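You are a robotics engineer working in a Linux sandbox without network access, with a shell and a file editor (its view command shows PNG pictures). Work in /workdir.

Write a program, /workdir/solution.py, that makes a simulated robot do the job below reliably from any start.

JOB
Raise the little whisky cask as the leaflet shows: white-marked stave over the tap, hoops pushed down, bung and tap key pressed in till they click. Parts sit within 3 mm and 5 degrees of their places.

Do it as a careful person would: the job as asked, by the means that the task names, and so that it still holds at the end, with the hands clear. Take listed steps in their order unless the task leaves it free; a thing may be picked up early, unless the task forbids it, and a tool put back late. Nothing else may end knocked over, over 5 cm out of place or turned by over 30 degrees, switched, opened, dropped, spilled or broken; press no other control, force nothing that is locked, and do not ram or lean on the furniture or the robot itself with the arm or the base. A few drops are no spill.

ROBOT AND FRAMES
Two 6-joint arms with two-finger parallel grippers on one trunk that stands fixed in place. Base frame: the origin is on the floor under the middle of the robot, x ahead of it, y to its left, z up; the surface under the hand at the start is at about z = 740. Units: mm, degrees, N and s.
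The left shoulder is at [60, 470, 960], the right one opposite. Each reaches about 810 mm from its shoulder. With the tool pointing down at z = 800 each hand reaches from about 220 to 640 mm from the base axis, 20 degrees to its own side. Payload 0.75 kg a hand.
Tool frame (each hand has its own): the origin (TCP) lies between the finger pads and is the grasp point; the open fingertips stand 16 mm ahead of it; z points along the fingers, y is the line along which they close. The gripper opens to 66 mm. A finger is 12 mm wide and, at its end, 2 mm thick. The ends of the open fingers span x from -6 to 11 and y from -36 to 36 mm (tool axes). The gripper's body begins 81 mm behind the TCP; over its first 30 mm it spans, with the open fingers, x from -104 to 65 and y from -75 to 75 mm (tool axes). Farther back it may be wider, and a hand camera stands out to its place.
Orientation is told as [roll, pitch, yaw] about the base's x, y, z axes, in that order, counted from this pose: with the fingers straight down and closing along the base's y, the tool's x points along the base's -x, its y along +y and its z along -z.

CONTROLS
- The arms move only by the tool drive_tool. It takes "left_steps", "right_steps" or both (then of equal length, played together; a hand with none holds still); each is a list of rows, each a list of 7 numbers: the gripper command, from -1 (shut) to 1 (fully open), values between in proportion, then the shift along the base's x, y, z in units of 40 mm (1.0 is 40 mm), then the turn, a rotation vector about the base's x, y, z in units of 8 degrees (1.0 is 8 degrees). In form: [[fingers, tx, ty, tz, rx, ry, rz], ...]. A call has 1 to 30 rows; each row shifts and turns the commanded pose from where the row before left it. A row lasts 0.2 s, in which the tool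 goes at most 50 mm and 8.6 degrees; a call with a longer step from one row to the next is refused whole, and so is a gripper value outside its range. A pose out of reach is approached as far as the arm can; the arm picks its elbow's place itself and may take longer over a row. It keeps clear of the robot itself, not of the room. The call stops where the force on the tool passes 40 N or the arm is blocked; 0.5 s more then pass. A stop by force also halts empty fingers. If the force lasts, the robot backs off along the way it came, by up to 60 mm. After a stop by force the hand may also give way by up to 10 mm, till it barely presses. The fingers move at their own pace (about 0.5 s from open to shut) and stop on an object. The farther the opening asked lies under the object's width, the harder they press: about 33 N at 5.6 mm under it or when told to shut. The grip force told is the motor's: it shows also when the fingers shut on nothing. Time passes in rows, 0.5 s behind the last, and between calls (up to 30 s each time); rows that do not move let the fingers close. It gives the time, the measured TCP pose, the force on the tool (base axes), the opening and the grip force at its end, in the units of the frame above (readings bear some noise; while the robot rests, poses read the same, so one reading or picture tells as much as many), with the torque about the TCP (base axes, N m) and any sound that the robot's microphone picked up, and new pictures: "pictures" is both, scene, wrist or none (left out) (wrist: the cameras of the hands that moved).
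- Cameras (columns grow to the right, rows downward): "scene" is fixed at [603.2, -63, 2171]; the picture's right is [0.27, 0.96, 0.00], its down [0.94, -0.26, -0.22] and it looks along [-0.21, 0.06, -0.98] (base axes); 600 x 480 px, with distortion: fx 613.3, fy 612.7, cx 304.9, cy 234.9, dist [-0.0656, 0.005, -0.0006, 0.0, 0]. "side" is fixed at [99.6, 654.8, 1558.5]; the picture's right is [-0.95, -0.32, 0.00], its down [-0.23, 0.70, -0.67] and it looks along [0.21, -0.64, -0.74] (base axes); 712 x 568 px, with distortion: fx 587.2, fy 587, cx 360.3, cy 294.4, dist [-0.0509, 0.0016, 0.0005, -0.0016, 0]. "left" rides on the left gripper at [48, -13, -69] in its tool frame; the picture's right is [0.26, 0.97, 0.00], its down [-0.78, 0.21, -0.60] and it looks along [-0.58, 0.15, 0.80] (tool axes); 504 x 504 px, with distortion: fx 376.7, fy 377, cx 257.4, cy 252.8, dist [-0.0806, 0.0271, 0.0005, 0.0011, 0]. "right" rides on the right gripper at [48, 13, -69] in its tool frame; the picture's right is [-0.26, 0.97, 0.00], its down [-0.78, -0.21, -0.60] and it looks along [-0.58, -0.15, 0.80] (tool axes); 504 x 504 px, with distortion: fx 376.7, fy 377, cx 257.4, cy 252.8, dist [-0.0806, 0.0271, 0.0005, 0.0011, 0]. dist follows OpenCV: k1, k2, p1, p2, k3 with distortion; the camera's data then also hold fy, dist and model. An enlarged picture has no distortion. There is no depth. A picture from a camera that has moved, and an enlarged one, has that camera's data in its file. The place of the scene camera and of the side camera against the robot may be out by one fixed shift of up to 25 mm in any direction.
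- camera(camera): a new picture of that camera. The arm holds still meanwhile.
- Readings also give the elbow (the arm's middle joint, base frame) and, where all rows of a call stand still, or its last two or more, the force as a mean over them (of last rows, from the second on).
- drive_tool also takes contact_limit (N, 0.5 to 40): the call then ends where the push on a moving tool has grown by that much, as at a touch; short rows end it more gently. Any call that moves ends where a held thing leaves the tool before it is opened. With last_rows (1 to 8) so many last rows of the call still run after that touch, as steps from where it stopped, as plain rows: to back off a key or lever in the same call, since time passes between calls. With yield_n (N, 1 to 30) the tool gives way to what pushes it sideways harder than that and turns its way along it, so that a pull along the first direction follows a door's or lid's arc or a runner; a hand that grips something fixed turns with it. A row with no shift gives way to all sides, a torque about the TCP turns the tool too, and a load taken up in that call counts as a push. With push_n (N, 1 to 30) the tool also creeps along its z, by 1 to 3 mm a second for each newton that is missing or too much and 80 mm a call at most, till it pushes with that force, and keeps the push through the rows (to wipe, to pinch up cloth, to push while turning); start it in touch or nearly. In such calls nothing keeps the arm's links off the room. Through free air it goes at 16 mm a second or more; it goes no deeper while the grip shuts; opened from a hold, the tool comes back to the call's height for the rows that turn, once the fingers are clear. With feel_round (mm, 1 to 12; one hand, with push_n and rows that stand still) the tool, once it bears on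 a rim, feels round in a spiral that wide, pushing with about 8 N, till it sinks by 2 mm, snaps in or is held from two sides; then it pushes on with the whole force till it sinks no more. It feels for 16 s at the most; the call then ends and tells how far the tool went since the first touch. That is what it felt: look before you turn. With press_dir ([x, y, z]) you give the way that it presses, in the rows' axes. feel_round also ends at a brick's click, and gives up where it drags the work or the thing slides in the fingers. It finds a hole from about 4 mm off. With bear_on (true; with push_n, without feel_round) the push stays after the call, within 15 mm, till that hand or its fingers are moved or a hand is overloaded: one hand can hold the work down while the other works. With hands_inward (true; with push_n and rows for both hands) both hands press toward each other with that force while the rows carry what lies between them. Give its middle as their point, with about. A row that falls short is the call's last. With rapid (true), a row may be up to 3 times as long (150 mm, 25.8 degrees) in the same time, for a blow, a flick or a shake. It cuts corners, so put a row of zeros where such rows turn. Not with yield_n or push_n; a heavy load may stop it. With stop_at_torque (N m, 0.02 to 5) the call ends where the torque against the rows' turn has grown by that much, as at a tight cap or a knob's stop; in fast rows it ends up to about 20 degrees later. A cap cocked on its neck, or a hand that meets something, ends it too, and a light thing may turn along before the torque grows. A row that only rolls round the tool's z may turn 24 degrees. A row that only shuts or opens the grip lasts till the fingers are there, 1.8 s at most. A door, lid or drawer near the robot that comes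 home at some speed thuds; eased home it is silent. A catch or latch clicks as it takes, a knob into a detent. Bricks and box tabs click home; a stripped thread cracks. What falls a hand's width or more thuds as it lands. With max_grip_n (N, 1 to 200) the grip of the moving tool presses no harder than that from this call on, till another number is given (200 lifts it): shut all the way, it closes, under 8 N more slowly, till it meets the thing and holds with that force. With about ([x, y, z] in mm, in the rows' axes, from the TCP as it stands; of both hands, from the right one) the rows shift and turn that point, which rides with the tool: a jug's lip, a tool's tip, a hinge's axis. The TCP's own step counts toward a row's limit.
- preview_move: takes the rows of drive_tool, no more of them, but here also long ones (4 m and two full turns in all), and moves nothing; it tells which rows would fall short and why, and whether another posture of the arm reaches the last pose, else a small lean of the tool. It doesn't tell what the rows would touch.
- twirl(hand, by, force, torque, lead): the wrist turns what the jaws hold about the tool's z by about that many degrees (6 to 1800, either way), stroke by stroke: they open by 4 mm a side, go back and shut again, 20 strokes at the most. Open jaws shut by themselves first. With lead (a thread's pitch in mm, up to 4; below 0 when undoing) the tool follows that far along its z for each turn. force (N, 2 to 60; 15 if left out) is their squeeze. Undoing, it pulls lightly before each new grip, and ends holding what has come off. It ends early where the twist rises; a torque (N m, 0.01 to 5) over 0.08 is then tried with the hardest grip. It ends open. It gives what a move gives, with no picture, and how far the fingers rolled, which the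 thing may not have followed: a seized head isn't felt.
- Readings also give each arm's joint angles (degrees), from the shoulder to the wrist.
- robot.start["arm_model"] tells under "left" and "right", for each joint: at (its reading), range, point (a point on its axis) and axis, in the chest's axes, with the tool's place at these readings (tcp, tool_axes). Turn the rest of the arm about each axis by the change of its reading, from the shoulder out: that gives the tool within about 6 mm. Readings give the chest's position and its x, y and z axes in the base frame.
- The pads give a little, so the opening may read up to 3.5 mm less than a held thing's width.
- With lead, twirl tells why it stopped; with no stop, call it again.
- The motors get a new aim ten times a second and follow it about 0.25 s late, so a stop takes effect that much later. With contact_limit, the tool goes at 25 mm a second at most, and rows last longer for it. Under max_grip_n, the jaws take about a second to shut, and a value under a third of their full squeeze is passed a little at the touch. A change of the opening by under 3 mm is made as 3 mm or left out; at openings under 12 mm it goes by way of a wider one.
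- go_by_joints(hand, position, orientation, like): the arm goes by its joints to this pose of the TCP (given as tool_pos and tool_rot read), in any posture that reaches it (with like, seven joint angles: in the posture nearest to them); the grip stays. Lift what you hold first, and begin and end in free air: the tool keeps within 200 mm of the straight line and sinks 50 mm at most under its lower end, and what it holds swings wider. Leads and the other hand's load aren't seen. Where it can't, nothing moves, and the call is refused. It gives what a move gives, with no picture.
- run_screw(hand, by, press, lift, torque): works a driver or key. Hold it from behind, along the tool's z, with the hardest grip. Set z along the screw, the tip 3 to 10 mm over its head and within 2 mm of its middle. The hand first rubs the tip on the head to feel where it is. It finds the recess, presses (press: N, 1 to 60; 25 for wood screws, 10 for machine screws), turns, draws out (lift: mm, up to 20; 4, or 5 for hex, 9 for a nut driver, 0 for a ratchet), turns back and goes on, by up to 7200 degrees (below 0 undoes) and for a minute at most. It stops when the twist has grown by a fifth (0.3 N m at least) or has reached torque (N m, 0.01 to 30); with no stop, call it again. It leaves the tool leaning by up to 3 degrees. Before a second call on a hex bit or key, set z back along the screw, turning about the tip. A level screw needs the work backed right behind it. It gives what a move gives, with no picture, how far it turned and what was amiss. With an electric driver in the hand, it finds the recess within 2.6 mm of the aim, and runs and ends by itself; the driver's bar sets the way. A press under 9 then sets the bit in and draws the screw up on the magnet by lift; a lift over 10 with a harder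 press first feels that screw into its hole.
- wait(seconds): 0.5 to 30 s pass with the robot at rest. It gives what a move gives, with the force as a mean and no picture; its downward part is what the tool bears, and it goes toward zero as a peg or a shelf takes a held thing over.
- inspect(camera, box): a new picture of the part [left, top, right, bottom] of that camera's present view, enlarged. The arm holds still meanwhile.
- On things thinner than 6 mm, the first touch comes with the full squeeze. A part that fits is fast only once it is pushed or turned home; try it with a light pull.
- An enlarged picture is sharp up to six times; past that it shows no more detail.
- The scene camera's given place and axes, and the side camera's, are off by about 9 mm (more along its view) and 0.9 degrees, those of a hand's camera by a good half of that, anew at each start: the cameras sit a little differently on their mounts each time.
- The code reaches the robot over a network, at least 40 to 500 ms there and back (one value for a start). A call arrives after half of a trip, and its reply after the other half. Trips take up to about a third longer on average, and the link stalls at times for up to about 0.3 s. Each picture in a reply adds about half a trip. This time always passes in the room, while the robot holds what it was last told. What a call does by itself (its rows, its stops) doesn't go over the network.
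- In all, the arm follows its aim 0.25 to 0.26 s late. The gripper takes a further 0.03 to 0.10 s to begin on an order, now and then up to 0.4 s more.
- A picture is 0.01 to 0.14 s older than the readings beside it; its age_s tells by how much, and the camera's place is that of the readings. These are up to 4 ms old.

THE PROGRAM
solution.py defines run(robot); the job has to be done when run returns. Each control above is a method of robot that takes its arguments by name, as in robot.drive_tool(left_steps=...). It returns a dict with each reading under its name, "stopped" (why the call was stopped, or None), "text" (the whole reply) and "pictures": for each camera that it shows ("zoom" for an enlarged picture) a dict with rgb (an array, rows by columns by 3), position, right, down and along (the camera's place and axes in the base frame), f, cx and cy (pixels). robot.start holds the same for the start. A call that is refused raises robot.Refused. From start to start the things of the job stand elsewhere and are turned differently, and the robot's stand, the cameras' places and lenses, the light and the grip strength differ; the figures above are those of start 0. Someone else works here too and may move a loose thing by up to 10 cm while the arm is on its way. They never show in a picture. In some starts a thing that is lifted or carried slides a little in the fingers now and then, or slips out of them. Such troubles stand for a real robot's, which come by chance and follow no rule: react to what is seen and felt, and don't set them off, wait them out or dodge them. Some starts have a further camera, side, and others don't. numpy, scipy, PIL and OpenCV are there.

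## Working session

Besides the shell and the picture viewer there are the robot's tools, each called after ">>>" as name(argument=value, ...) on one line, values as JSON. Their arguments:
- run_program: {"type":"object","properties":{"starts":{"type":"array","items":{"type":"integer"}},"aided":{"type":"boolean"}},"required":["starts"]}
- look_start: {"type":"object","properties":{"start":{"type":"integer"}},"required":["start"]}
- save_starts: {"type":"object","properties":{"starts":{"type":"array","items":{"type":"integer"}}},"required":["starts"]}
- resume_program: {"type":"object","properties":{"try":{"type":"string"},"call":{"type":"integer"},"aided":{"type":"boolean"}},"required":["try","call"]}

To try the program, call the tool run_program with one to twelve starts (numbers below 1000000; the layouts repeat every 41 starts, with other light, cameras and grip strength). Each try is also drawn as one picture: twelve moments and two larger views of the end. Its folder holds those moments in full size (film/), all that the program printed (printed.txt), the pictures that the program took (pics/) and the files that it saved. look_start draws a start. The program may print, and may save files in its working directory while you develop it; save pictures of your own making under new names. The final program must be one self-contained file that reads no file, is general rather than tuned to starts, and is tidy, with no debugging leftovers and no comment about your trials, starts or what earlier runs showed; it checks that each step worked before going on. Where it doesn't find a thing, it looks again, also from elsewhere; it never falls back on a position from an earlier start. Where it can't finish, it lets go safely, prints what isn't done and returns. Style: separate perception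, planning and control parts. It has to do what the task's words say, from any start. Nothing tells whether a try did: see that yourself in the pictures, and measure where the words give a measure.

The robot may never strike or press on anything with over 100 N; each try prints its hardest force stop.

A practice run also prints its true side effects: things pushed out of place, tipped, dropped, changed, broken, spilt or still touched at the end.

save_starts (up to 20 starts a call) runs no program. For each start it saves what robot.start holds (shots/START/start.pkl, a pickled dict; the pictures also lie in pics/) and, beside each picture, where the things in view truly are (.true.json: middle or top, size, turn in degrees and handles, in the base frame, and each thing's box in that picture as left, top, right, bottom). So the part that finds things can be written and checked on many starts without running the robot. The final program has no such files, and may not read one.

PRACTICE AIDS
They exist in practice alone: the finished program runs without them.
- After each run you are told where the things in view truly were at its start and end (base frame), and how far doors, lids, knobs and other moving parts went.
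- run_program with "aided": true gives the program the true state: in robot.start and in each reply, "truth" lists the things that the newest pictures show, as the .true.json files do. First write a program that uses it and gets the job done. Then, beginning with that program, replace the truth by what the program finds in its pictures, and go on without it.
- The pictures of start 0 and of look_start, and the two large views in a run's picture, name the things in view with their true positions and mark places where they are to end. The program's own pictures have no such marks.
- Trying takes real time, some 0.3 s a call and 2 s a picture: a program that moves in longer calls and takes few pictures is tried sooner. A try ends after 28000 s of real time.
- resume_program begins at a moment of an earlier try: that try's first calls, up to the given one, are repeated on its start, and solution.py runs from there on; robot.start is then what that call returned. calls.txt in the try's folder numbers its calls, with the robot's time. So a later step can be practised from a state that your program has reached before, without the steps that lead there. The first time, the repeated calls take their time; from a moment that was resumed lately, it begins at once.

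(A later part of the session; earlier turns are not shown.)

>>> run_program(starts=[0,1,2,3,4,5,7,10,14,21,32,6], aided=true)

```text
start 0: the program ran to its end; ended at 1583 s after 854 calls; force stops 0; side effects: none; picture: runs/017_start0/film.png
truly, at the start (base frame, mm): marked tap stave middle [361.0, 131.0, 815.0], turned 0.0 degrees; oak stave middle [425.0, 316.0, 815.0], turned 0.0 degrees; oak stave middle [425.0, 279.0, 815.0], turned 0.0 degrees; oak stave middle [425.0, 242.0, 815.0], turned 0.0 degrees; oak stave middle [425.0, 205.0, 815.0], turned 0.0 degrees; oak stave middle [425.0, 168.0, 815.0], turned 0.0 degrees; oak stave middle [425.0, 131.0, 815.0], turned 0.0 degrees; oak stave middle [361.0, 316.0, 815.0], turned 0.0 degrees; oak stave middle [361.0, 279.0, 815.0], turned 0.0 degrees; oak stave middle [361.0, 242.0, 815.0], turned 0.0 degrees; oak stave middle [361.0, 205.0, 815.0], turned 0.0 degrees; oak stave middle [361.0, 168.0, 815.0], turned 0.0 degrees; large hoop middle [255.0, -170.0, 747.0], turned 90.0 degrees; medium hoop middle [496.0, -242.0, 747.0], turned -91.0 degrees; small hoop middle [249.0, 299.0, 747.0], turned 94.0 degrees; cask lid middle [219.0, 136.0, 757.0], turned 91.0 degrees
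truly, at the end (base frame, mm): marked tap stave middle [295.0, -5.0, 872.0], turned -90.0 degrees; oak stave middle [406.0, -5.0, 872.0], turned 90.0 degrees; oak stave middle [302.0, 23.0, 872.0], turned -120.0 degrees; oak stave middle [322.0, 43.0, 872.0], turned -150.0 degrees; oak stave middle [349.0, 50.0, 872.0], turned -180.0 degrees; oak stave middle [377.0, 43.0, 872.0], turned 150.0 degrees; oak stave middle [398.0, 23.0, 872.0], turned 120.0 degrees; oak stave middle [378.0, -53.0, 872.0], turned 30.0 degrees; oak stave middle [398.0, -33.0, 872.0], turned 60.0 degrees; oak stave middle [350.0, -60.0, 872.0], turned 0.0 degrees; oak stave middle [323.0, -53.0, 872.0], turned -30.0 degrees; oak stave middle [302.0, -33.0, 872.0], turned -60.0 degrees; large hoop middle [350.0, -5.0, 844.0], turned -72.0 degrees; medium hoop middle [350.0, -5.0, 882.0], turned 14.0 degrees; small hoop middle [350.0, -5.0, 923.0], turned -84.0 degrees; cask lid middle [351.0, -4.0, 951.0], turned -135.0 degrees
Stopped, as the tap key is out of sight or out of reach. Not done: pressing in the tap key.
calls 854 sim 1583.5 real 1415

start 1: the program ran to its end; ended at 1333 s after 695 calls; force stops 0; side effects: none; picture: runs/017_start1/film.png
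truly, at the start (base frame, mm): marked tap stave middle [361.0, 180.0, 815.0], turned 0.0 degrees; oak stave middle [425.0, 365.0, 815.0], turned 0.0 degrees; oak stave middle [425.0, 328.0, 815.0], turned 0.0 degrees; oak stave middle [425.0, 291.0, 815.0], turned 0.0 degrees; oak stave middle [425.0, 254.0, 815.0], turned 0.0 degrees; oak stave middle [425.0, 217.0, 815.0], turned 0.0 degrees; oak stave middle [425.0, 180.0, 815.0], turned 0.0 degrees; oak stave middle [361.0, 365.0, 815.0], turned 0.0 degrees; oak stave middle [361.0, 328.0, 815.0], turned 0.0 degrees; oak stave middle [361.0, 291.0, 815.0], turned 0.0 degrees; oak stave middle [361.0, 254.0, 815.0], turned 0.0 degrees; oak stave middle [361.0, 217.0, 815.0], turned 0.0 degrees; large hoop middle [255.0, -120.0, 747.0], turned 90.0 degrees; medium hoop middle [488.0, -135.0, 747.0], turned -76.0 degrees; small hoop middle [250.0, 362.0, 747.0], turned 82.0 degrees; cask lid middle [232.0, 185.0, 757.0], turned 89.0 degrees
truly, at the end (base frame, mm): marked tap stave middle [295.0, 45.0, 872.0], turned -90.0 degrees; oak stave middle [322.0, 93.0, 872.0], turned -150.0 degrees; oak stave middle [406.0, 45.0, 872.0], turned 90.0 degrees; oak stave middle [398.0, 72.0, 872.0], turned 120.0 degrees; oak stave middle [377.0, 93.0, 872.0], turned 150.0 degrees; oak stave middle [349.0, 100.0, 872.0], turned -180.0 degrees; oak stave middle [302.0, 73.0, 872.0], turned -120.0 degrees; oak stave middle [398.0, 17.0, 872.0], turned 60.0 degrees; oak stave middle [378.0, -3.0, 872.0], turned 30.0 degrees; oak stave middle [350.0, -11.0, 872.0], turned 0.0 degrees; oak stave middle [323.0, -3.0, 872.0], turned -30.0 degrees; oak stave middle [302.0, 17.0, 872.0], turned -60.0 degrees; large hoop middle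 [350.0, 45.0, 842.0], turned 33.0 degrees; medium hoop middle [350.0, 45.0, 883.0], turned -49.0 degrees; small hoop middle [350.0, 45.0, 922.0], turned -171.0 degrees; cask lid middle [350.0, 46.0, 951.0], turned -75.0 degrees
Stopped, as the tap key is out of sight or out of reach. Not done: pressing in the tap key.
calls 695 sim 1332.6 real 1188

start 2: the program ran to its end; ended at 1603 s after 894 calls; force stops 0; side effects: none; picture: runs/017_start2/film.png
truly, at the start (base frame, mm): marked tap stave middle [411.0, 130.0, 815.0], turned 0.0 degrees; oak stave middle [475.0, 315.0, 815.0], turned 0.0 degrees; oak stave middle [475.0, 278.0, 815.0], turned 0.0 degrees; oak stave middle [475.0, 241.0, 815.0], turned 0.0 degrees; oak stave middle [475.0, 204.0, 815.0], turned 0.0 degrees; oak stave middle [475.0, 167.0, 815.0], turned 0.0 degrees; oak stave middle [475.0, 130.0, 815.0], turned 0.0 degrees; oak stave middle [411.0, 315.0, 815.0], turned 0.0 degrees; oak stave middle [411.0, 278.0, 815.0], turned 0.0 degrees; oak stave middle [411.0, 241.0, 815.0], turned 0.0 degrees; oak stave middle [411.0, 204.0, 815.0], turned 0.0 degrees; oak stave middle [411.0, 167.0, 815.0], turned 0.0 degrees; large hoop middle [359.0, -194.0, 747.0], turned 78.0 degrees; medium hoop middle [532.0, -196.0, 747.0], turned 21.0 degrees; small hoop middle [293.0, 317.0, 747.0], turned 0.0 degrees; cask lid middle [299.0, 151.0, 757.0], turned 95.0 degrees
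truly, at the end (base frame, mm): marked tap stave middle [344.0, -5.0, 872.0], turned -90.0 degrees; oak stave middle [455.0, -5.0, 872.0], turned 90.0 degrees; oak stave middle [448.0, 23.0, 872.0], turned 120.0 degrees; oak stave middle [428.0, 43.0, 872.0], turned 150.0 degrees; oak stave middle [400.0, 50.0, 872.0], turned 180.0 degrees; oak stave middle [372.0, 43.0, 872.0], turned -150.0 degrees; oak stave middle [352.0, 23.0, 872.0], turned -120.0 degrees; oak stave middle [448.0, -33.0, 872.0], turned 60.0 degrees; oak stave middle [428.0, -53.0, 872.0], turned 30.0 degrees; oak stave middle [400.0, -60.0, 872.0], turned 0.0 degrees; oak stave middle [372.0, -53.0, 872.0], turned -30.0 degrees; oak stave middle [352.0, -33.0, 872.0], turned -60.0 degrees; large hoop middle [400.0, -5.0, 844.0], turned 22.0 degrees; medium hoop middle [400.0, -5.0, 883.0], turned 51.0 degrees; small hoop middle [400.0, -5.0, 922.0], turned -131.0 degrees; cask lid middle [400.0, -5.0, 951.0], turned 4.0 degrees
calls 894 sim 1603.1 real 1333

start 3: the program ran to its end; ended at 1899 s after 1015 calls; force stops 0; side effects: none; picture: runs/017_start3/film.png
truly, at the start (base frame, mm): marked tap stave middle [411.0, 280.0, 815.0], turned 0.0 degrees; oak stave middle [475.0, 465.0, 815.0], turned 0.0 degrees; oak stave middle [475.0, 428.0, 815.0], turned 0.0 degrees; oak stave middle [475.0, 391.0, 815.0], turned 0.0 degrees; oak stave middle [475.0, 354.0, 815.0], turned 0.0 degrees; oak stave middle [475.0, 317.0, 815.0], turned 0.0 degrees; oak stave middle [475.0, 280.0, 815.0], turned 0.0 degrees; oak stave middle [411.0, 465.0, 815.0], turned 0.0 degrees; oak stave middle [411.0, 428.0, 815.0], turned 0.0 degrees; oak stave middle [411.0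, 391.0, 815.0], turned 0.0 degrees; oak stave middle [411.0, 354.0, 815.0], turned 0.0 degrees; oak stave middle [411.0, 317.0, 815.0], turned 0.0 degrees; large hoop middle [347.0, -19.0, 747.0], turned -94.0 degrees; medium hoop middle [550.0, -62.0, 747.0], turned 115.0 degrees; small hoop middle [301.0, 430.0, 747.0], turned 91.0 degrees; cask lid middle [288.0, 293.0, 757.0], turned 83.0 degrees
truly, at the end (base frame, mm): marked tap stave middle [345.0, 145.0, 872.0], turned -90.0 degrees; oak stave middle [456.0, 144.0, 872.0], turned 90.0 degrees; oak stave middle [449.0, 172.0, 872.0], turned 119.0 degrees; oak stave middle [400.0, 200.0, 872.0], turned -180.0 degrees; oak stave middle [448.0, 117.0, 872.0], turned 60.0 degrees; oak stave middle [428.0, 97.0, 872.0], turned 30.0 degrees; oak stave middle [428.0, 193.0, 872.0], turned 150.0 degrees; oak stave middle [352.0, 172.0, 872.0], turned -120.0 degrees; oak stave middle [373.0, 193.0, 872.0], turned -150.0 degrees; oak stave middle [400.0, 90.0, 872.0], turned 0.0 degrees; oak stave middle [372.0, 97.0, 872.0], turned -31.0 degrees; oak stave middle [352.0, 118.0, 872.0], turned -61.0 degrees; large hoop middle [400.0, 145.0, 843.0], turned -113.0 degrees; medium hoop middle [400.0, 145.0, 881.0], turned 115.0 degrees; small hoop middle [397.0, 140.0, 942.0], turned -95.0 degrees; cask lid middle [288.0, 293.0, 757.0], turned 83.0 degrees
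Trying again: the fingers do not get round the small hoop
Trying again: the fingers do not get round the small hoop
Stopped, as the small hoop is out of sight or out of reach. Not done: fitting the small hoop, pressing in the lid, pressing in the bung, pressing in the tap key.
calls 1015 sim 1898.6 real 1579

start 4: the program ran to its end; ended at 1741 s after 987 calls; force stops 0; side effects: none; picture: runs/017_start4/film.png
truly, at the start (base frame, mm): marked tap stave middle [361.0, 230.0, 815.0], turned 0.0 degrees; oak stave middle [425.0, 415.0, 815.0], turned 0.0 degrees; oak stave middle [425.0, 378.0, 815.0], turned 0.0 degrees; oak stave middle [425.0, 341.0, 815.0], turned 0.0 degrees; oak stave middle [425.0, 304.0, 815.0], turned 0.0 degrees; oak stave middle [425.0, 267.0, 815.0], turned 0.0 degrees; oak stave middle [425.0, 230.0, 815.0], turned 0.0 degrees; oak stave middle [361.0, 415.0, 815.0], turned 0.0 degrees; oak stave middle [361.0, 378.0, 815.0], turned 0.0 degrees; oak stave middle [361.0, 341.0, 815.0], turned 0.0 degrees; oak stave middle [361.0, 304.0, 815.0], turned 0.0 degrees; oak stave middle [361.0, 267.0, 815.0], turned 0.0 degrees; large hoop middle [271.0, -90.0, 747.0], turned 85.0 degrees; medium hoop middle [466.0, -130.0, 747.0], turned -33.0 degrees; small hoop middle [248.0, 400.0, 747.0], turned 94.0 degrees; cask lid middle [264.0, 239.0, 757.0], turned 94.0 degrees
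truly, at the end (base frame, mm): marked tap stave middle [295.0, 95.0, 872.0], turned -90.0 degrees; oak stave middle [302.0, 123.0, 872.0], turned -120.0 degrees; oak stave middle [398.0, 67.0, 872.0], turned 60.0 degrees; oak stave middle [405.0, 95.0, 872.0], turned 90.0 degrees; oak stave middle [398.0, 122.0, 872.0], turned 120.0 degrees; oak stave middle [378.0, 143.0, 872.0], turned 150.0 degrees; oak stave middle [350.0, 150.0, 872.0], turned 180.0 degrees; oak stave middle [322.0, 143.0, 872.0], turned -150.0 degrees; oak stave middle [378.0, 47.0, 872.0], turned 30.0 degrees; oak stave middle [302.0, 67.0, 872.0], turned -60.0 degrees; oak stave middle [323.0, 47.0, 872.0], turned -29.0 degrees; oak stave middle [350.0, 40.0, 872.0], turned 0.0 degrees; large hoop middle [350.0, 95.0, 844.0], turned -36.0 degrees; medium hoop middle [350.0, 95.0, 882.0], turned 10.0 degrees; small hoop middle [345.0, 92.0, 940.0], turned 140.0 degrees; cask lid middle [264.0, 239.0, 757.0], turned 94.0 degrees
Trying again: the fingers do not get round the small hoop
Trying again: the fingers do not get round the small hoop
Trying again: the small hoop does not show in the fingers
Stopped, as the small hoop is out of sight or out of reach. Not done: fitting the small hoop, pressing in the lid, pressing in the bung, pressing in the tap key.
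calls 987 sim 1741.2 real 1418

start 5: the program ran to its end; ended at 1543 s after 852 calls; force stops 0; side effects: none; picture: runs/017_start5/film.png
truly, at the start (base frame, mm): marked tap stave middle [411.0, 330.0, 815.0], turned 0.0 degrees; oak stave middle [475.0, 515.0, 815.0], turned 0.0 degrees; oak stave middle [475.0, 478.0, 815.0], turned 0.0 degrees; oak stave middle [475.0, 441.0, 815.0], turned 0.0 degrees; oak stave middle [475.0, 404.0, 815.0], turned 0.0 degrees; oak stave middle [475.0, 367.0, 815.0], turned 0.0 degrees; oak stave middle [475.0, 330.0, 815.0], turned 0.0 degrees; oak stave middle [411.0, 515.0, 815.0], turned 0.0 degrees; oak stave middle [411.0, 478.0, 815.0], turned 0.0 degrees; oak stave middle [411.0, 441.0, 815.0], turned 0.0 degrees; oak stave middle [411.0, 404.0, 815.0], turned 0.0 degrees; oak stave middle [411.0, 367.0, 815.0], turned 0.0 degrees; large hoop middle [297.0, 4.0, 747.0], turned 84.0 degrees; medium hoop middle [475.0, 12.0, 747.0], turned 54.0 degrees; small hoop middle [275.0, 496.0, 747.0], turned 89.0 degrees; cask lid middle [288.0, 344.0, 757.0], turned 88.0 degrees
truly, at the end (base frame, mm): marked tap stave middle [345.0, 195.0, 872.0], turned -90.0 degrees; oak stave middle [428.0, 243.0, 872.0], turned 150.0 degrees; oak stave middle [455.0, 195.0, 872.0], turned 90.0 degrees; oak stave middle [448.0, 223.0, 872.0], turned 120.0 degrees; oak stave middle [399.0, 250.0, 872.0], turned -179.0 degrees; oak stave middle [428.0, 147.0, 872.0], turned 30.0 degrees; oak stave middle [372.0, 147.0, 872.0], turned -30.0 degrees; oak stave middle [448.0, 167.0, 872.0], turned 60.0 degrees; oak stave middle [352.0, 222.0, 872.0], turned -120.0 degrees; oak stave middle [372.0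, 243.0, 872.0], turned -149.0 degrees; oak stave middle [400.0, 140.0, 872.0], turned 0.0 degrees; oak stave middle [352.0, 168.0, 872.0], turned -60.0 degrees; large hoop middle [400.0, 195.0, 842.0], turned 39.0 degrees; medium hoop middle [400.0, 195.0, 882.0], turned 97.0 degrees; small hoop middle [403.0, 188.0, 942.0], turned 29.0 degrees; cask lid middle [288.0, 344.0, 757.0], turned 88.0 degrees
Stopped, as the small hoop is out of sight or out of reach. Not done: fitting the small hoop, pressing in the lid, pressing in the bung, pressing in the tap key.
calls 852 sim 1543.3 real 1205

start 7: the program ran to its end; ended at 1176 s after 544 calls; force stops 0; side effects: none; picture: runs/017_start7/film.png
truly, at the start (base frame, mm): marked tap stave middle [461.0, 130.0, 815.0], turned 0.0 degrees; oak stave middle [525.0, 315.0, 815.0], turned 0.0 degrees; oak stave middle [525.0, 278.0, 815.0], turned 0.0 degrees; oak stave middle [525.0, 241.0, 815.0], turned 0.0 degrees; oak stave middle [525.0, 204.0, 815.0], turned 0.0 degrees; oak stave middle [525.0, 167.0, 815.0], turned 0.0 degrees; oak stave middle [525.0, 130.0, 815.0], turned 0.0 degrees; oak stave middle [461.0, 315.0, 815.0], turned 0.0 degrees; oak stave middle [461.0, 278.0, 815.0], turned 0.0 degrees; oak stave middle [461.0, 241.0, 815.0], turned 0.0 degrees; oak stave middle [461.0, 204.0, 815.0], turned 0.0 degrees; oak stave middle [461.0, 167.0, 815.0], turned 0.0 degrees; large hoop middle [341.0, -190.0, 747.0], turned 95.0 degrees; medium hoop middle [521.0, -173.0, 747.0], turned 101.0 degrees; small hoop middle [331.0, 307.0, 747.0], turned -100.0 degrees; cask lid middle [327.0, 148.0, 757.0], turned 95.0 degrees
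truly, at the end (base frame, mm): marked tap stave middle [395.0, -6.0, 872.0], turned -90.0 degrees; oak stave middle [499.0, 21.0, 872.0], turned 120.0 degrees; oak stave middle [449.0, 50.0, 872.0], turned 180.0 degrees; oak stave middle [479.0, 42.0, 872.0], turned 151.0 degrees; oak stave middle [423.0, -54.0, 872.0], turned -31.0 degrees; oak stave middle [403.0, -34.0, 872.0], turned -60.0 degrees; oak stave middle [402.0, 22.0, 872.0], turned -120.0 degrees; oak stave middle [498.0, -34.0, 872.0], turned 59.0 degrees; oak stave middle [419.0, 49.0, 872.0], turned -148.0 degrees; oak stave middle [512.0, -7.0, 872.0], turned 89.0 degrees; oak stave middle [478.0, -54.0, 872.0], turned 29.0 degrees; oak stave middle [451.0, -61.0, 872.0], turned -1.0 degrees; large hoop middle [341.0, -190.0, 747.0], turned 95.0 degrees; medium hoop middle [521.0, -173.0, 747.0], turned 101.0 degrees; small hoop middle [331.0, 307.0, 747.0], turned -100.0 degrees; cask lid middle [327.0, 148.0, 757.0], turned 95.0 degrees
Stopped, as no hand gets to a stave that stands off. Not done: closing the ring, fitting the large hoop, fitting the medium hoop, fitting the small hoop, pressing in the lid, pressing in the bung, pressing in the tap key.
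calls 544 sim 1175.7 real 897

start 10: the program ran to its end; ended at 2128 s after 1028 calls; force stops 0; side effects: none; picture: runs/017_start10/film.png
truly, at the start (base frame, mm): marked tap stave middle [511.0, 231.0, 815.0], turned 0.0 degrees; oak stave middle [575.0, 416.0, 815.0], turned 0.0 degrees; oak stave middle [575.0, 379.0, 815.0], turned 0.0 degrees; oak stave middle [575.0, 342.0, 815.0], turned 0.0 degrees; oak stave middle [575.0, 305.0, 815.0], turned 0.0 degrees; oak stave middle [575.0, 268.0, 815.0], turned 0.0 degrees; oak stave middle [575.0, 231.0, 815.0], turned 0.0 degrees; oak stave middle [511.0, 416.0, 815.0], turned 0.0 degrees; oak stave middle [511.0, 379.0, 815.0], turned 0.0 degrees; oak stave middle [511.0, 342.0, 815.0], turned 0.0 degrees; oak stave middle [511.0, 305.0, 815.0], turned 0.0 degrees; oak stave middle [511.0, 268.0, 815.0], turned 0.0 degrees; large hoop middle [396.0, -98.0, 747.0], turned 76.0 degrees; medium hoop middle [624.0, -90.0, 747.0], turned 136.0 degrees; small hoop middle [418.0, 406.0, 747.0], turned 88.0 degrees; cask lid middle [385.0, 241.0, 757.0], turned 95.0 degrees
truly, at the end (base frame, mm): marked tap stave middle [445.0, 95.0, 872.0], turned -90.0 degrees; oak stave middle [472.0, 143.0, 872.0], turned -150.0 degrees; oak stave middle [500.0, 150.0, 872.0], turned -180.0 degrees; oak stave middle [527.0, 143.0, 872.0], turned 150.0 degrees; oak stave middle [499.0, 40.0, 872.0], turned 0.0 degrees; oak stave middle [472.0, 48.0, 872.0], turned -30.0 degrees; oak stave middle [452.0, 68.0, 872.0], turned -60.0 degrees; oak stave middle [452.0, 123.0, 872.0], turned -120.0 degrees; oak stave middle [548.0, 123.0, 872.0], turned 120.0 degrees; oak stave middle [548.0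, 68.0, 872.0], turned 61.0 degrees; oak stave middle [528.0, 47.0, 872.0], turned 30.0 degrees; oak stave middle [555.0, 95.0, 872.0], turned 90.0 degrees; large hoop middle [501.0, 95.0, 844.0], turned 87.0 degrees; medium hoop middle [500.0, 95.0, 884.0], turned 157.0 degrees; small hoop middle [498.0, 92.0, 938.0], turned -50.0 degrees; cask lid middle [385.0, 241.0, 757.0], turned 95.0 degrees
Stopped, as the small hoop is out of sight or out of reach. Not done: fitting the small hoop, pressing in the lid, pressing in the bung, pressing in the tap key.
calls 1028 sim 2127.4 real 1686

start 14: the program ran to its end; ended at 1700 s after 865 calls; force stops 0; side effects: none; picture: runs/017_start14/film.png
truly, at the start (base frame, mm): marked tap stave middle [461.0, 230.0, 815.0], turned 0.0 degrees; oak stave middle [525.0, 415.0, 815.0], turned 0.0 degrees; oak stave middle [525.0, 378.0, 815.0], turned 0.0 degrees; oak stave middle [525.0, 341.0, 815.0], turned 0.0 degrees; oak stave middle [525.0, 304.0, 815.0], turned 0.0 degrees; oak stave middle [525.0, 267.0, 815.0], turned 0.0 degrees; oak stave middle [525.0, 230.0, 815.0], turned 0.0 degrees; oak stave middle [461.0, 415.0, 815.0], turned 0.0 degrees; oak stave middle [461.0, 378.0, 815.0], turned 0.0 degrees; oak stave middle [461.0, 341.0, 815.0], turned 0.0 degrees; oak stave middle [461.0, 304.0, 815.0], turned 0.0 degrees; oak stave middle [461.0, 267.0, 815.0], turned 0.0 degrees; large hoop middle [361.0, -71.0, 747.0], turned 95.0 degrees; medium hoop middle [579.0, -107.0, 747.0], turned 178.0 degrees; small hoop middle [339.0, 389.0, 747.0], turned -69.0 degrees; cask lid middle [353.0, 239.0, 757.0], turned 88.0 degrees
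truly, at the end (base frame, mm): marked tap stave middle [395.0, 95.0, 872.0], turned -90.0 degrees; oak stave middle [402.0, 123.0, 872.0], turned -120.0 degrees; oak stave middle [450.0, 150.0, 872.0], turned 180.0 degrees; oak stave middle [498.0, 122.0, 872.0], turned 120.0 degrees; oak stave middle [505.0, 94.0, 872.0], turned 90.0 degrees; oak stave middle [402.0, 67.0, 872.0], turned -60.0 degrees; oak stave middle [478.0, 143.0, 872.0], turned 150.0 degrees; oak stave middle [422.0, 143.0, 872.0], turned -150.0 degrees; oak stave middle [422.0, 47.0, 872.0], turned -30.0 degrees; oak stave middle [450.0, 39.0, 872.0], turned 0.0 degrees; oak stave middle [498.0, 66.0, 872.0], turned 60.0 degrees; oak stave middle [477.0, 46.0, 872.0], turned 29.0 degrees; large hoop middle [450.0, 95.0, 843.0], turned 169.0 degrees; medium hoop middle [450.0, 95.0, 884.0], turned -139.0 degrees; small hoop middle [454.0, 98.0, 942.0], turned -172.0 degrees; cask lid middle [353.0, 239.0, 757.0], turned 88.0 degrees
Stopped, as the small hoop is out of sight or out of reach. Not done: fitting the small hoop, pressing in the lid, pressing in the bung, pressing in the tap key.
calls 865 sim 1699.5 real 1302

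start 21: the program ran to its end; ended at 2160 s after 1093 calls; force stops 0; side effects: none; picture: runs/017_start21/film.png
truly, at the start (base frame, mm): marked tap stave middle [461.0, 81.0, 815.0], turned 0.0 degrees; oak stave middle [525.0, 266.0, 815.0], turned 0.0 degrees; oak stave middle [525.0, 229.0, 815.0], turned 0.0 degrees; oak stave middle [525.0, 192.0, 815.0], turned 0.0 degrees; oak stave middle [525.0, 155.0, 815.0], turned 0.0 degrees; oak stave middle [525.0, 118.0, 815.0], turned 0.0 degrees; oak stave middle [525.0, 81.0, 815.0], turned 0.0 degrees; oak stave middle [461.0, 266.0, 815.0], turned 0.0 degrees; oak stave middle [461.0, 229.0, 815.0], turned 0.0 degrees; oak stave middle [461.0, 192.0, 815.0], turned 0.0 degrees; oak stave middle [461.0, 155.0, 815.0], turned 0.0 degrees; oak stave middle [461.0, 118.0, 815.0], turned 0.0 degrees; large hoop middle [373.0, -225.0, 747.0], turned -90.0 degrees; medium hoop middle [578.0, -238.0, 747.0], turned 101.0 degrees; small hoop middle [325.0, 241.0, 747.0], turned 87.0 degrees; cask lid middle [360.0, 99.0, 757.0], turned 91.0 degrees
truly, at the end (base frame, mm): marked tap stave middle [395.0, -55.0, 872.0], turned -90.0 degrees; oak stave middle [450.0, -110.0, 872.0], turned 0.0 degrees; oak stave middle [449.0, 1.0, 872.0], turned -180.0 degrees; oak stave middle [422.0, -7.0, 872.0], turned -150.0 degrees; oak stave middle [402.0, -27.0, 872.0], turned -120.0 degrees; oak stave middle [423.0, -103.0, 872.0], turned -30.0 degrees; oak stave middle [402.0, -83.0, 872.0], turned -60.0 degrees; oak stave middle [498.0, -27.0, 872.0], turned 120.0 degrees; oak stave middle [478.0, -7.0, 872.0], turned 150.0 degrees; oak stave middle [498.0, -82.0, 872.0], turned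 60.0 degrees; oak stave middle [478.0, -103.0, 872.0], turned 30.0 degrees; oak stave middle [506.0, -55.0, 872.0], turned 90.0 degrees; large hoop middle [450.0, -54.0, 844.0], turned 42.0 degrees; medium hoop middle [450.0, -55.0, 883.0], turned 53.0 degrees; small hoop middle [450.0, -55.0, 922.0], turned -4.0 degrees; cask lid middle [449.0, -56.0, 951.0], turned 50.0 degrees
Trying again: the fingers do not get round the small hoop
Trying again: the lid is no longer where it was
Trying again: stopped in row 7 (right hand): the held thing left the tool; the commanded pose is now the measured one
Trying again: stopped in row 6 (right hand): the held thing left the tool; the commanded pose is now the measured one
calls 1093 sim 2159.4 real 1801

start 32: the program ran to its end; ended at 467 s after 244 calls; force stops 0; side effects: none; picture: runs/017_start32/film.png
truly, at the start (base frame, mm): marked tap stave middle [361.0, -20.0, 815.0], turned 0.0 degrees; oak stave middle [425.0, 165.0, 815.0], turned 0.0 degrees; oak stave middle [425.0, 128.0, 815.0], turned 0.0 degrees; oak stave middle [425.0, 91.0, 815.0], turned 0.0 degrees; oak stave middle [425.0, 54.0, 815.0], turned 0.0 degrees; oak stave middle [425.0, 17.0, 815.0], turned 0.0 degrees; oak stave middle [425.0, -20.0, 815.0], turned 0.0 degrees; oak stave middle [361.0, 165.0, 815.0], turned 0.0 degrees; oak stave middle [361.0, 128.0, 815.0], turned 0.0 degrees; oak stave middle [361.0, 91.0, 815.0], turned 0.0 degrees; oak stave middle [361.0, 54.0, 815.0], turned 0.0 degrees; oak stave middle [361.0, 17.0, 815.0], turned 0.0 degrees; large hoop middle [277.0, -367.0, 747.0], turned 90.0 degrees; medium hoop middle [517.0, -366.0, 747.0], turned 5.0 degrees; small hoop middle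 [247.0, 155.0, 747.0], turned 78.0 degrees; cask lid middle [255.0, -8.0, 757.0], turned 98.0 degrees
truly, at the end (base frame, mm): marked tap stave middle [284.0, -134.0, 872.0], turned -99.0 degrees; oak stave middle [252.0, -218.0, 749.0], turned -94.0 degrees; oak stave middle [425.0, 128.0, 815.0], turned 0.0 degrees; oak stave middle [425.0, 91.0, 815.0], turned 0.0 degrees; oak stave middle [425.0, 54.0, 815.0], turned 0.0 degrees; oak stave middle [425.0, 17.0, 815.0], turned 0.0 degrees; oak stave middle [425.0, -20.0, 815.0], turned 0.0 degrees; oak stave middle [348.0, -218.0, 873.0], turned -8.0 degrees; oak stave middle [368.0, -195.0, 872.0], turned 23.0 degrees; oak stave middle [361.0, 91.0, 815.0], turned 0.0 degrees; oak stave middle [361.0, 54.0, 815.0], turned 0.0 degrees; oak stave middle [361.0, 17.0, 815.0], turned 0.0 degrees; large hoop middle [277.0, -367.0, 747.0], turned 90.0 degrees; medium hoop middle [517.0, -366.0, 747.0], turned 5.0 degrees; small hoop middle [247.0, 155.0, 747.0], turned 78.0 degrees; cask lid middle [255.0, -8.0, 757.0], turned 98.0 degrees
Trying again: the fingers do not get round the stave
Stopped, as the stave is out of sight or out of reach. Not done: raising the staves, closing the ring, fitting the large hoop, fitting the medium hoop, fitting the small hoop, pressing in the lid, pressing in the bung, pressing in the tap key.
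calls 244 sim 466.8 real 384

start 6: the program ran to its end; ended at 1823 s after 993 calls; force stops 0; side effects: none; picture: runs/017_start6/film.png
truly, at the start (base frame, mm): marked tap stave middle [411.0, 180.0, 815.0], turned 0.0 degrees; oak stave middle [475.0, 365.0, 815.0], turned 0.0 degrees; oak stave middle [475.0, 328.0, 815.0], turned 0.0 degrees; oak stave middle [475.0, 291.0, 815.0], turned 0.0 degrees; oak stave middle [475.0, 254.0, 815.0], turned 0.0 degrees; oak stave middle [475.0, 217.0, 815.0], turned 0.0 degrees; oak stave middle [475.0, 180.0, 815.0], turned 0.0 degrees; oak stave middle [411.0, 365.0, 815.0], turned 0.0 degrees; oak stave middle [411.0, 328.0, 815.0], turned 0.0 degrees; oak stave middle [411.0, 291.0, 815.0], turned 0.0 degrees; oak stave middle [411.0, 254.0, 815.0], turned 0.0 degrees; oak stave middle [411.0, 217.0, 815.0], turned 0.0 degrees; large hoop middle [301.0, -158.0, 747.0], turned 86.0 degrees; medium hoop middle [567.0, -88.0, 747.0], turned 87.0 degrees; small hoop middle [289.0, 326.0, 747.0], turned 96.0 degrees; cask lid middle [556.0, 92.0, 757.0], turned 85.0 degrees
truly, at the end (base frame, mm): marked tap stave middle [345.0, 45.0, 872.0], turned -90.0 degrees; oak stave middle [456.0, 45.0, 872.0], turned 90.0 degrees; oak stave middle [448.0, 73.0, 872.0], turned 120.0 degrees; oak stave middle [428.0, 93.0, 872.0], turned 150.0 degrees; oak stave middle [400.0, 100.0, 872.0], turned 180.0 degrees; oak stave middle [373.0, 93.0, 872.0], turned -150.0 degrees; oak stave middle [353.0, 73.0, 872.0], turned -120.0 degrees; oak stave middle [372.0, -3.0, 872.0], turned -30.0 degrees; oak stave middle [427.0, -4.0, 872.0], turned 29.0 degrees; oak stave middle [447.0, 16.0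, 872.0], turned 59.0 degrees; oak stave middle [400.0, -11.0, 872.0], turned -1.0 degrees; oak stave middle [352.0, 17.0, 872.0], turned -60.0 degrees; large hoop middle [401.0, 45.0, 843.0], turned -20.0 degrees; medium hoop middle [400.0, 45.0, 882.0], turned 115.0 degrees; small hoop middle [402.0, 39.0, 940.0], turned -35.0 degrees; cask lid middle [556.0, 92.0, 757.0], turned 85.0 degrees
Trying again: the medium hoop does not show in the fingers
Stopped, as the small hoop is out of sight or out of reach. Not done: fitting the small hoop, pressing in the lid, pressing in the bung, pressing in the tap key.
calls 993 sim 1823.4 real 1486
```

```bash
cd /workdir
cat > tmp/lg.sh <<'EOF'
#!/bin/bash
# lg.sh RUN FROM TO [regex to drop]
grep -v "${4:-look\|travel\|   line\|settle\|pressing}" /workdir/runs/$1/log.txt | awk -v a=$2 -v b=$3 '$1>=a && $1<=b {$2=""; print}' | sed 's/TRUE-seen/T/; s/, /,/g; s/ c 1.00//' | cut -c1-150
EOF
chmod +x tmp/lg.sh; for s in 5 14; do n=$(grep "before fitting the small" runs/017_start$s/log.txt | awk '{print $1}'); tmp/lg.sh 017_start$s $n 2000 | head -32; echo; done
```

```text
557  CHECKPOINT before fitting the small hoop
557  TAKE left small hoop grip 9 slant 11 [-125.4,301.9,0.1] yaw -75 tilt 0
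560  at_rest small hoop 1 sup 0.88 n 112 c 0.63 [-125.3,302.0,0.2] yaw -75 tilt 0 T [0.3,-0.1,-0.2] tilt 0
568  shut 1.6
574  in_fingers 2 sup 0.76 n 184 [-0.1,-2.7,0.8,-0.2,0.7,1.3] T [0.1,0.3,-0.8] tilt 0
582  lowered True [0.0,-0.1,0.7,0.0,0.0,0.1]
589  at_rest small hoop 2 sup 0.85 n 307 home[0.2,-0.5,24.1,0.2,-0.0,0.0] T [-0.4,0.7,-0.6] tilt 0
589  PUSH_DOWN left az -60 slant 15 r 54.5 z 213.8 depth 14.7
590  shut 0.0
594  PRESS [-0.0,0.0,-26.0] at [27.4,-47.2,215.9] r 54.6 16.8
598  pressed to [23.3,-50.3,193.4] r 55.5 click False
604  at_rest small hoop 2 sup 0.41 n 316 BAD home[0.2,0.2,20.3,-9.0,2.2,-0.0] T [2.4,-4.8,-0.7] tilt 17
604  SEARCH ['small hoop']
686  MISHAP the small hoop was not found
686  SEARCH ['small hoop']
766  MISHAP the small hoop is out of sight or out of reach
766  SEARCH ['small hoop']
850  MISHAP the small hoop is out of sight or out of reach

567  CHECKPOINT before fitting the small hoop
567  TAKE left small hoop grip 12 slant 11 [-111.1,294.4,-0.0] yaw -0 tilt 0
570  at_rest small hoop 1 sup 0.90 n 77 c 0.98 [-111.2,294.4,-0.0] yaw 0 tilt 0 T [0.2,0.5,0.0] tilt 0
574  shut 1.1
581  in_fingers 2 sup 0.83 n 188 [0.2,-0.2,-0.7,-0.0,-1.2,0.0] T [0.1,0.7,0.2] tilt 1
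584  lowered True [-0.0,-0.8,0.6,-0.1,-0.2,-0.2]
591  at_rest small hoop 2 sup 0.82 n 313 home[1.1,0.3,24.9,0.3,0.8,0.0] T [0.1,1.1,-0.3] tilt 1
591  PUSH_DOWN left az 60 slant 15 r 53.8 z 215.2 depth 15.8
592  shut 0.0
594  PRESS [-0.0,-0.0,-26.0] at [27.8,46.3,217.6] r 54.0 18.2
598  pressed to [29.4,51.4,197.7] r 59.2 click False
604  at_rest small hoop 2 sup 0.48 n 287 BAD home[0.1,0.6,19.7,-3.2,-9.3,0.0] T [2.8,3.2,-0.1] tilt 14
604  SEARCH ['small hoop']
696  MISHAP the small hoop was not found
696  SEARCH ['small hoop']
778  MISHAP the small hoop is out of sight or out of reach
778  SEARCH ['small hoop']
862  MISHAP the small hoop is out of sight or out of reach
```

```bash
cd /workdir; for s in 0 1 2 3 4 6 10 21; do n=$(grep "before fitting the small" runs/017_start$s/log.txt | awk '{print $1}'); echo "== $s"; tmp/lg.sh 017_start$s $((n+25)) 2000 | grep "PUSH\|pressed\|at_rest small\|MISHAP\|TAKE" | sed 's/at_rest small hoop//; s/click False//; s/PUSH_DOWN//; s/pressed to \[[^,]*,[^,]*,/->/' | awk '{$1=""; printf "%s", $0; if ($0 ~ /sup|MISHAP/) print ""}' | grep -v lid | head -6 | cut -c1-210; done
```

```text
== 0
 ->198.6] r 58.4 2 sup 0.84 n 273 home[-0.3,0.2,17.6,-0.6,-8.3,-0.0] T [-0.4,0.1,-0.0] tilt 9
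 left az 60 slant 15 r 52.1 z 214.8 depth 26.9 ->189.0] r 56.5 2 sup 0.94 n 136 home[-0.1,-0.3,6.7,1.7,7.1,0.0] T [0.4,0.3,-0.2] tilt 8
 right az -120 slant 15 r 52.9 z 203.1 depth 14.0 ->177.4] r 64.0 2 sup 0.94 n 107 home[-0.1,0.0,0.7,-1.8,-0.8,-0.0] T [0.3,-0.0,-0.2] tilt 2
 MISHAP the tap key is out of sight or out of reach
 MISHAP the tap key is out of sight or out of reach
== 1
 2 sup 0.87 n 308 home[0.2,0.4,24.1,-0.2,1.2,0.0] T [0.1,0.3,-0.6] tilt 1
 right az -120 slant 15 r 54.5 z 214.8 depth 16.2 ->199.7] r 57.8 2 sup 0.81 n 281 home[-0.3,0.6,18.1,-3.2,-9.0,-0.0] T [-0.4,1.2,-0.5] tilt 10
 left az 30 slant 15 r 51.6 z 216.5 depth 28.9 ->202.4] r 53.6 ->188.5] r 56.4 2 sup 0.87 n 152 home[-0.1,-0.0,6.4,0.4,7.8,-0.0] T [0.3,0.4,0.1] tilt 8
 left az -150 slant 15 r 52.8 z 203.1 depth 13.8 ->201.8] r 53.8 ->188.7] r 57.2 2 sup 0.89 n 110 home[-0.1,0.3,-0.0,-0.4,-0.6,-0.0] T [0.3,0.8,-0.5] tilt 1
 MISHAP the tap key is out of sight or out of reach
 MISHAP the tap key is out of sight or out of reach
== 2
 2 sup 0.84 n 301 home[0.4,1.4,23.7,-0.6,1.6,0.0] T [0.2,0.9,-0.2] tilt 2
 right az -90 slant 15 r 53.9 z 214.8 depth 17.0 ->191.8] r 59.1 2 sup 0.84 n 238 home[-1.2,0.3,13.8,-3.9,-12.2,-0.0] T [0.5,1.3,-0.1] tilt 13
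 left az 60 slant 15 r 49.3 z 215.1 depth 27.1 ->203.2] r 54.3 ->186.2] r 58.3 2 sup 0.91 n 102 home[0.0,-0.1,0.6,1.9,3.6,0.0] T [-0.4,0.6,-0.1] tilt 4
 right az -120 slant 15 r 54.5 z 193.9 depth 3.7 ->189.7] r 55.9 2 sup 0.97 n 101 home[0.1,0.1,0.2,2.8,-0.9,0.0] T [-0.2,1.0,-0.7] tilt 3
== 3
 2 sup 0.88 n 334 home[-1.0,1.0,25.4,-0.0,1.0,0.0] T [-0.3,1.0,0.1] tilt 1
 left az -90 slant 15 r 56.0 z 215.8 depth 15.8 ->198.9] r 56.6 2 sup 0.89 n 293 home[-1.6,0.2,19.3,-5.7,-8.8,0.0] T [0.2,0.7,-0.7] tilt 11
 TAKE left small hoop grip 12 slant 12 home[-1.5,0.6,19.3,-7.8,-7.0,0.0] 1 sup 0.59 n 51 home[-1.0,0.4,23.5,-1.6,2.2,-0.0] T [0.1,-1.2,-4.9] tilt 11
 2 sup 0.46 n 302 BAD home[0.1,1.5,19.8,-7.7,1.1,0.0] T [-1.6,1.3,0.8] tilt 8
 2 sup 0.65 n 303 home[1.0,2.1,19.6,-7.4,4.5,-0.0] T [-0.6,1.0,0.9] tilt 8
 left az 0 slant 15 r 50.0 z 217.3 depth 27.7 ->218.4] r 50.3 2 sup 0.67 n 300 home[1.2,2.4,20.6,-6.9,3.3,-0.0] T [-0.4,1.1,-0.1] tilt 7
== 4
 2 sup 0.92 n 308 home[0.6,0.4,24.2,0.3,0.6,0.0] T [0.2,1.2,-0.7] tilt 0
 right az -120 slant 15 r 54.4 z 214.4 depth 15.5 ->198.9] r 59.8 2 sup 0.83 n 286 home[-1.6,1.2,18.9,-5.8,-9.9,0.0] T [-0.4,1.1,-0.3] tilt 11
 TAKE left small hoop grip 8 slant 22 home[-1.6,1.2,18.9,-5.8,-9.9,0.0] 1 sup 0.66 n 29 home[-0.6,-0.6,9.2,2.7,-5.3,-0.0] T [-3.6,0.3,9.3] tilt 11
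 MISHAP the fingers do not get round the small hoop
 2 sup 0.85 n 290 home[-1.5,1.0,19.3,-5.5,-9.6,0.0] T [-0.7,1.0,-0.7] tilt 11
 TAKE left small hoop grip 8 slant 21 home[-1.5,1.0,19.3,-5.5,-9.6,0.0] 1 sup 0.64 n 25 home[-0.4,-0.1,7.9,3.0,-6.4,-0.0] T [-3.1,0.2,10.7] tilt 11
== 6
 2 sup 0.76 n 312 home[0.1,-0.2,25.1,-0.1,0.9,0.0] T [-0.2,0.8,-0.6] tilt 1
 right az -90 slant 15 r 54.8 z 215.5 depth 15.8 ->200.4] r 59.8 2 sup 0.87 n 299 home[-2.1,-0.1,19.8,0.2,-8.9,0.0] T [-0.3,1.0,-0.2] tilt 9
 TAKE left small hoop grip 9 slant 17 home[-2.1,-0.1,19.8,0.2,-8.9,0.0] 1 sup 0.60 n 91 home[0.1,-0.3,18.4,4.5,-2.2,-0.0] T [-1.8,-1.7,1.1] tilt 9
 2 sup 0.50 n 300 BAD home[0.1,0.8,22.1,-3.4,0.1,0.0] T [-0.8,1.5,0.4] tilt 4
 2 sup 0.83 n 307 home[0.7,2.3,23.2,-4.6,0.7,0.0] T [0.6,0.4,-0.6] tilt 4
 right az -30 slant 25 r 51.3 z 217.0 depth 21.5 ->192.5] r 58.2 2 sup 0.37 n 210 BAD home[-0.0,-0.5,12.0,2.5,-3.4,-0.0] T [1.4,-4.5,5.5] tilt 19
== 10
 2 sup 0.83 n 329 home[-0.6,0.4,24.3,-0.4,2.5,0.0] T [0.5,0.0,0.2] tilt 2
 left az -120 slant 15 r 55.1 z 216.0 depth 17.9 ->191.8] r 58.1 2 sup 0.49 n 191 BAD home[-0.8,0.7,7.5,-7.2,-4.9,-0.0] T [-0.1,-2.2,8.1] tilt 15
 MISHAP no camera gets a view
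 MISHAP no camera gets a view
 MISHAP no camera gets a view
 MISHAP no camera gets a view
== 21
 2 sup 0.80 n 297 home[-1.2,-0.2,24.9,-0.2,0.5,0.0] T [0.1,0.0,-0.4] tilt 1
 right az -90 slant 15 r 56.1 z 214.9 depth 15.2 ->197.5] r 59.7 2 sup 0.60 n 270 home[-1.4,-0.9,18.4,1.7,-10.0,0.0] T [0.6,-0.3,0.2] tilt 11
 TAKE right small hoop grip 7 slant 26 home[-1.5,-0.5,18.4,-1.0,-10.1,0.0] 1 sup 0.61 n 28 home[-1.2,-1.3,14.5,-0.8,0.7,-0.0] T [-0.2,-2.0,4.0] tilt 11
 MISHAP the fingers do not get round the small hoop
 2 sup 0.82 n 274 home[-0.8,-0.0,18.6,-0.7,-9.8,0.0] T [0.1,-0.1,-0.0] tilt 10
 left az 90 slant 15 r 51.0 z 217.3 depth 29.5 ->189.2] r 56.5 2 sup 0.92 n 180 home[0.0,0.0,8.0,-2.1,8.2,0.0] T [0.3,-0.1,-0.4] tilt 9
```

```bash
cd /workdir; for s in 0 1 2 3 4 5 6 7 10 14 21 32; do echo -n "$s: "; grep "FOUND \(bung\|tap\)" runs/017_start$s/log.txt | awk '{$1="";$2=""; print}' | sort -u | tr -d '\n'; grep LEAFLET runs/017_start$s/log.txt | awk '{$1="";$2=""; print}'; done; tmp/lg.sh 017_start2 830 2000 "look\|travel\|   line\|settle" | tail -32
```

```text
0:   FOUND bung [-135.6, -295.8, -0.1] yaw 0 tilt 0  FOUND tap key [148.9, -70.8, 12.5] yaw -11 tilt 103  LEAFLET [254.0, 56.0, 0.0]
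1:   FOUND bung [122.6, -310.9, -0.1] yaw 0 tilt 0  FOUND tap key [-53.3, -276.6, 12.5] yaw -104 tilt 103  LEAFLET [281.0, 16.0, 0.0]
2:   FOUND bung [-162.6, -194.3, -0.0] yaw -0 tilt 0  FOUND tap key [79.4, -309.5, 12.5] yaw -95 tilt 103  LEAFLET [257.0, -48.0, 0.0]
3:   FOUND bung [-138.6, -47.6, -0.1] yaw 0 tilt 0  FOUND tap key [198.4, -347.9, 12.4] yaw 175 tilt 103  LEAFLET [272.0, 24.0, 0.0]
4:   FOUND tap key [53.1, -372.1, 12.5] yaw -146 tilt 103  LEAFLET [245.0, -64.0, 0.0]
5:   FOUND bung [107.6, -304.9, -0.1] yaw 0 tilt 0  FOUND tap key [-124.5, -351.2, 12.5] yaw 148 tilt 103  LEAFLET [251.0, 112.0, 0.0]
6:   FOUND bung [42.1, -166.7, -0.1] yaw -0 tilt 0  FOUND tap key [-61.1, -343.4, 12.5] yaw -109 tilt 103  LEAFLET [263.0, -8.0, 0.0]
7:   FOUND bung [182.3, -289.2, -0.0] yaw -0 tilt 0  LEAFLET [275.0, -64.0, 0.0]
10:   FOUND bung [103.3, -328.2, -0.1] yaw 0 tilt 0  FOUND tap key [-113.5, -319.4, 12.5] yaw 52 tilt 103  LEAFLET [257.0, -16.0, 0.0]
14:   FOUND bung [-145.0, 32.3, -0.1] yaw 0 tilt 0  FOUND tap key [-128.9, -327.3, 12.5] yaw 139 tilt 103  LEAFLET [263.0, 16.0, 0.0]
21:   FOUND bung [-142.7, 10.9, -0.1] yaw -0 tilt 0  FOUND tap key [-128.0, -273.8, 12.5] yaw 8 tilt 103  LEAFLET [242.0, -88.0, 0.0]
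32:   FOUND bung [127.3, 42.1, -0.1] yaw -0 tilt 0  FOUND tap key [62.2, -204.3, 12.5] yaw -144 tilt 103  LEAFLET [275.0, -80.0, 0.0]
833  in_fingers 2 sup 0.84 n 136 [-0.1,0.3,-0.7,-0.1,-0.1,0.0]
837  lowered True [0.1,-0.6,0.5,-0.0,0.0,0.0]
844  at_rest tap key 2 sup 0.66 n 178 c 0.97 [-151.7,-93.0,12.5] yaw 30 tilt 103
844  TAKE right tap key grip 8 slant 30 [-151.7,-93.0,12.5] yaw 30 tilt 103
846  at_rest tap key 1 sup 0.86 n 88 c 0.96 [-151.6,-93.0,12.5] yaw 30 tilt 103
853  shut 37.0
858  in_fingers 2 sup 0.80 n 153 [0.1,-0.4,-1.2,-1.2,0.1,0.0]
864  lowered True [0.8,0.4,1.0,-0.3,-0.1,-0.1]
871  at_rest tap key 2 sup 0.71 n 121 home[0.0,-0.3,11.2,0.4,0.5,0.5]
871  TAKE left tap key grip 80 slant 25 home[0.0,-0.3,11.2,0.4,0.5,0.5]
875  at_rest tap key 1 sup 0.84 n 62 home[0.2,0.0,11.9,0.3,-0.3,0.5]
881  shut 37.0
881  PRESS [-0.0,-0.0,-30.0] at [-86.3,0.9,120.4] r 86.3 16.9
882  pressing [308.7,-7.7,868.1] F [3.1,-3.6,5.5] w 37.0
883  TEXT heard: snap
883  pressing [308.5,-8.1,861.5] F [2.4,-3.9,10.8] w 37.0
884  pressing [308.6,-8.1,861.6] F [0.3,-0.9,0.5] w 37.0
884  pressed to [-86.5,0.8,109.6] r 86.5 click True
892  at_rest tap key 2 sup 0.76 n 93 home[-0.2,0.1,0.5,0.8,0.4,-0.4]
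```

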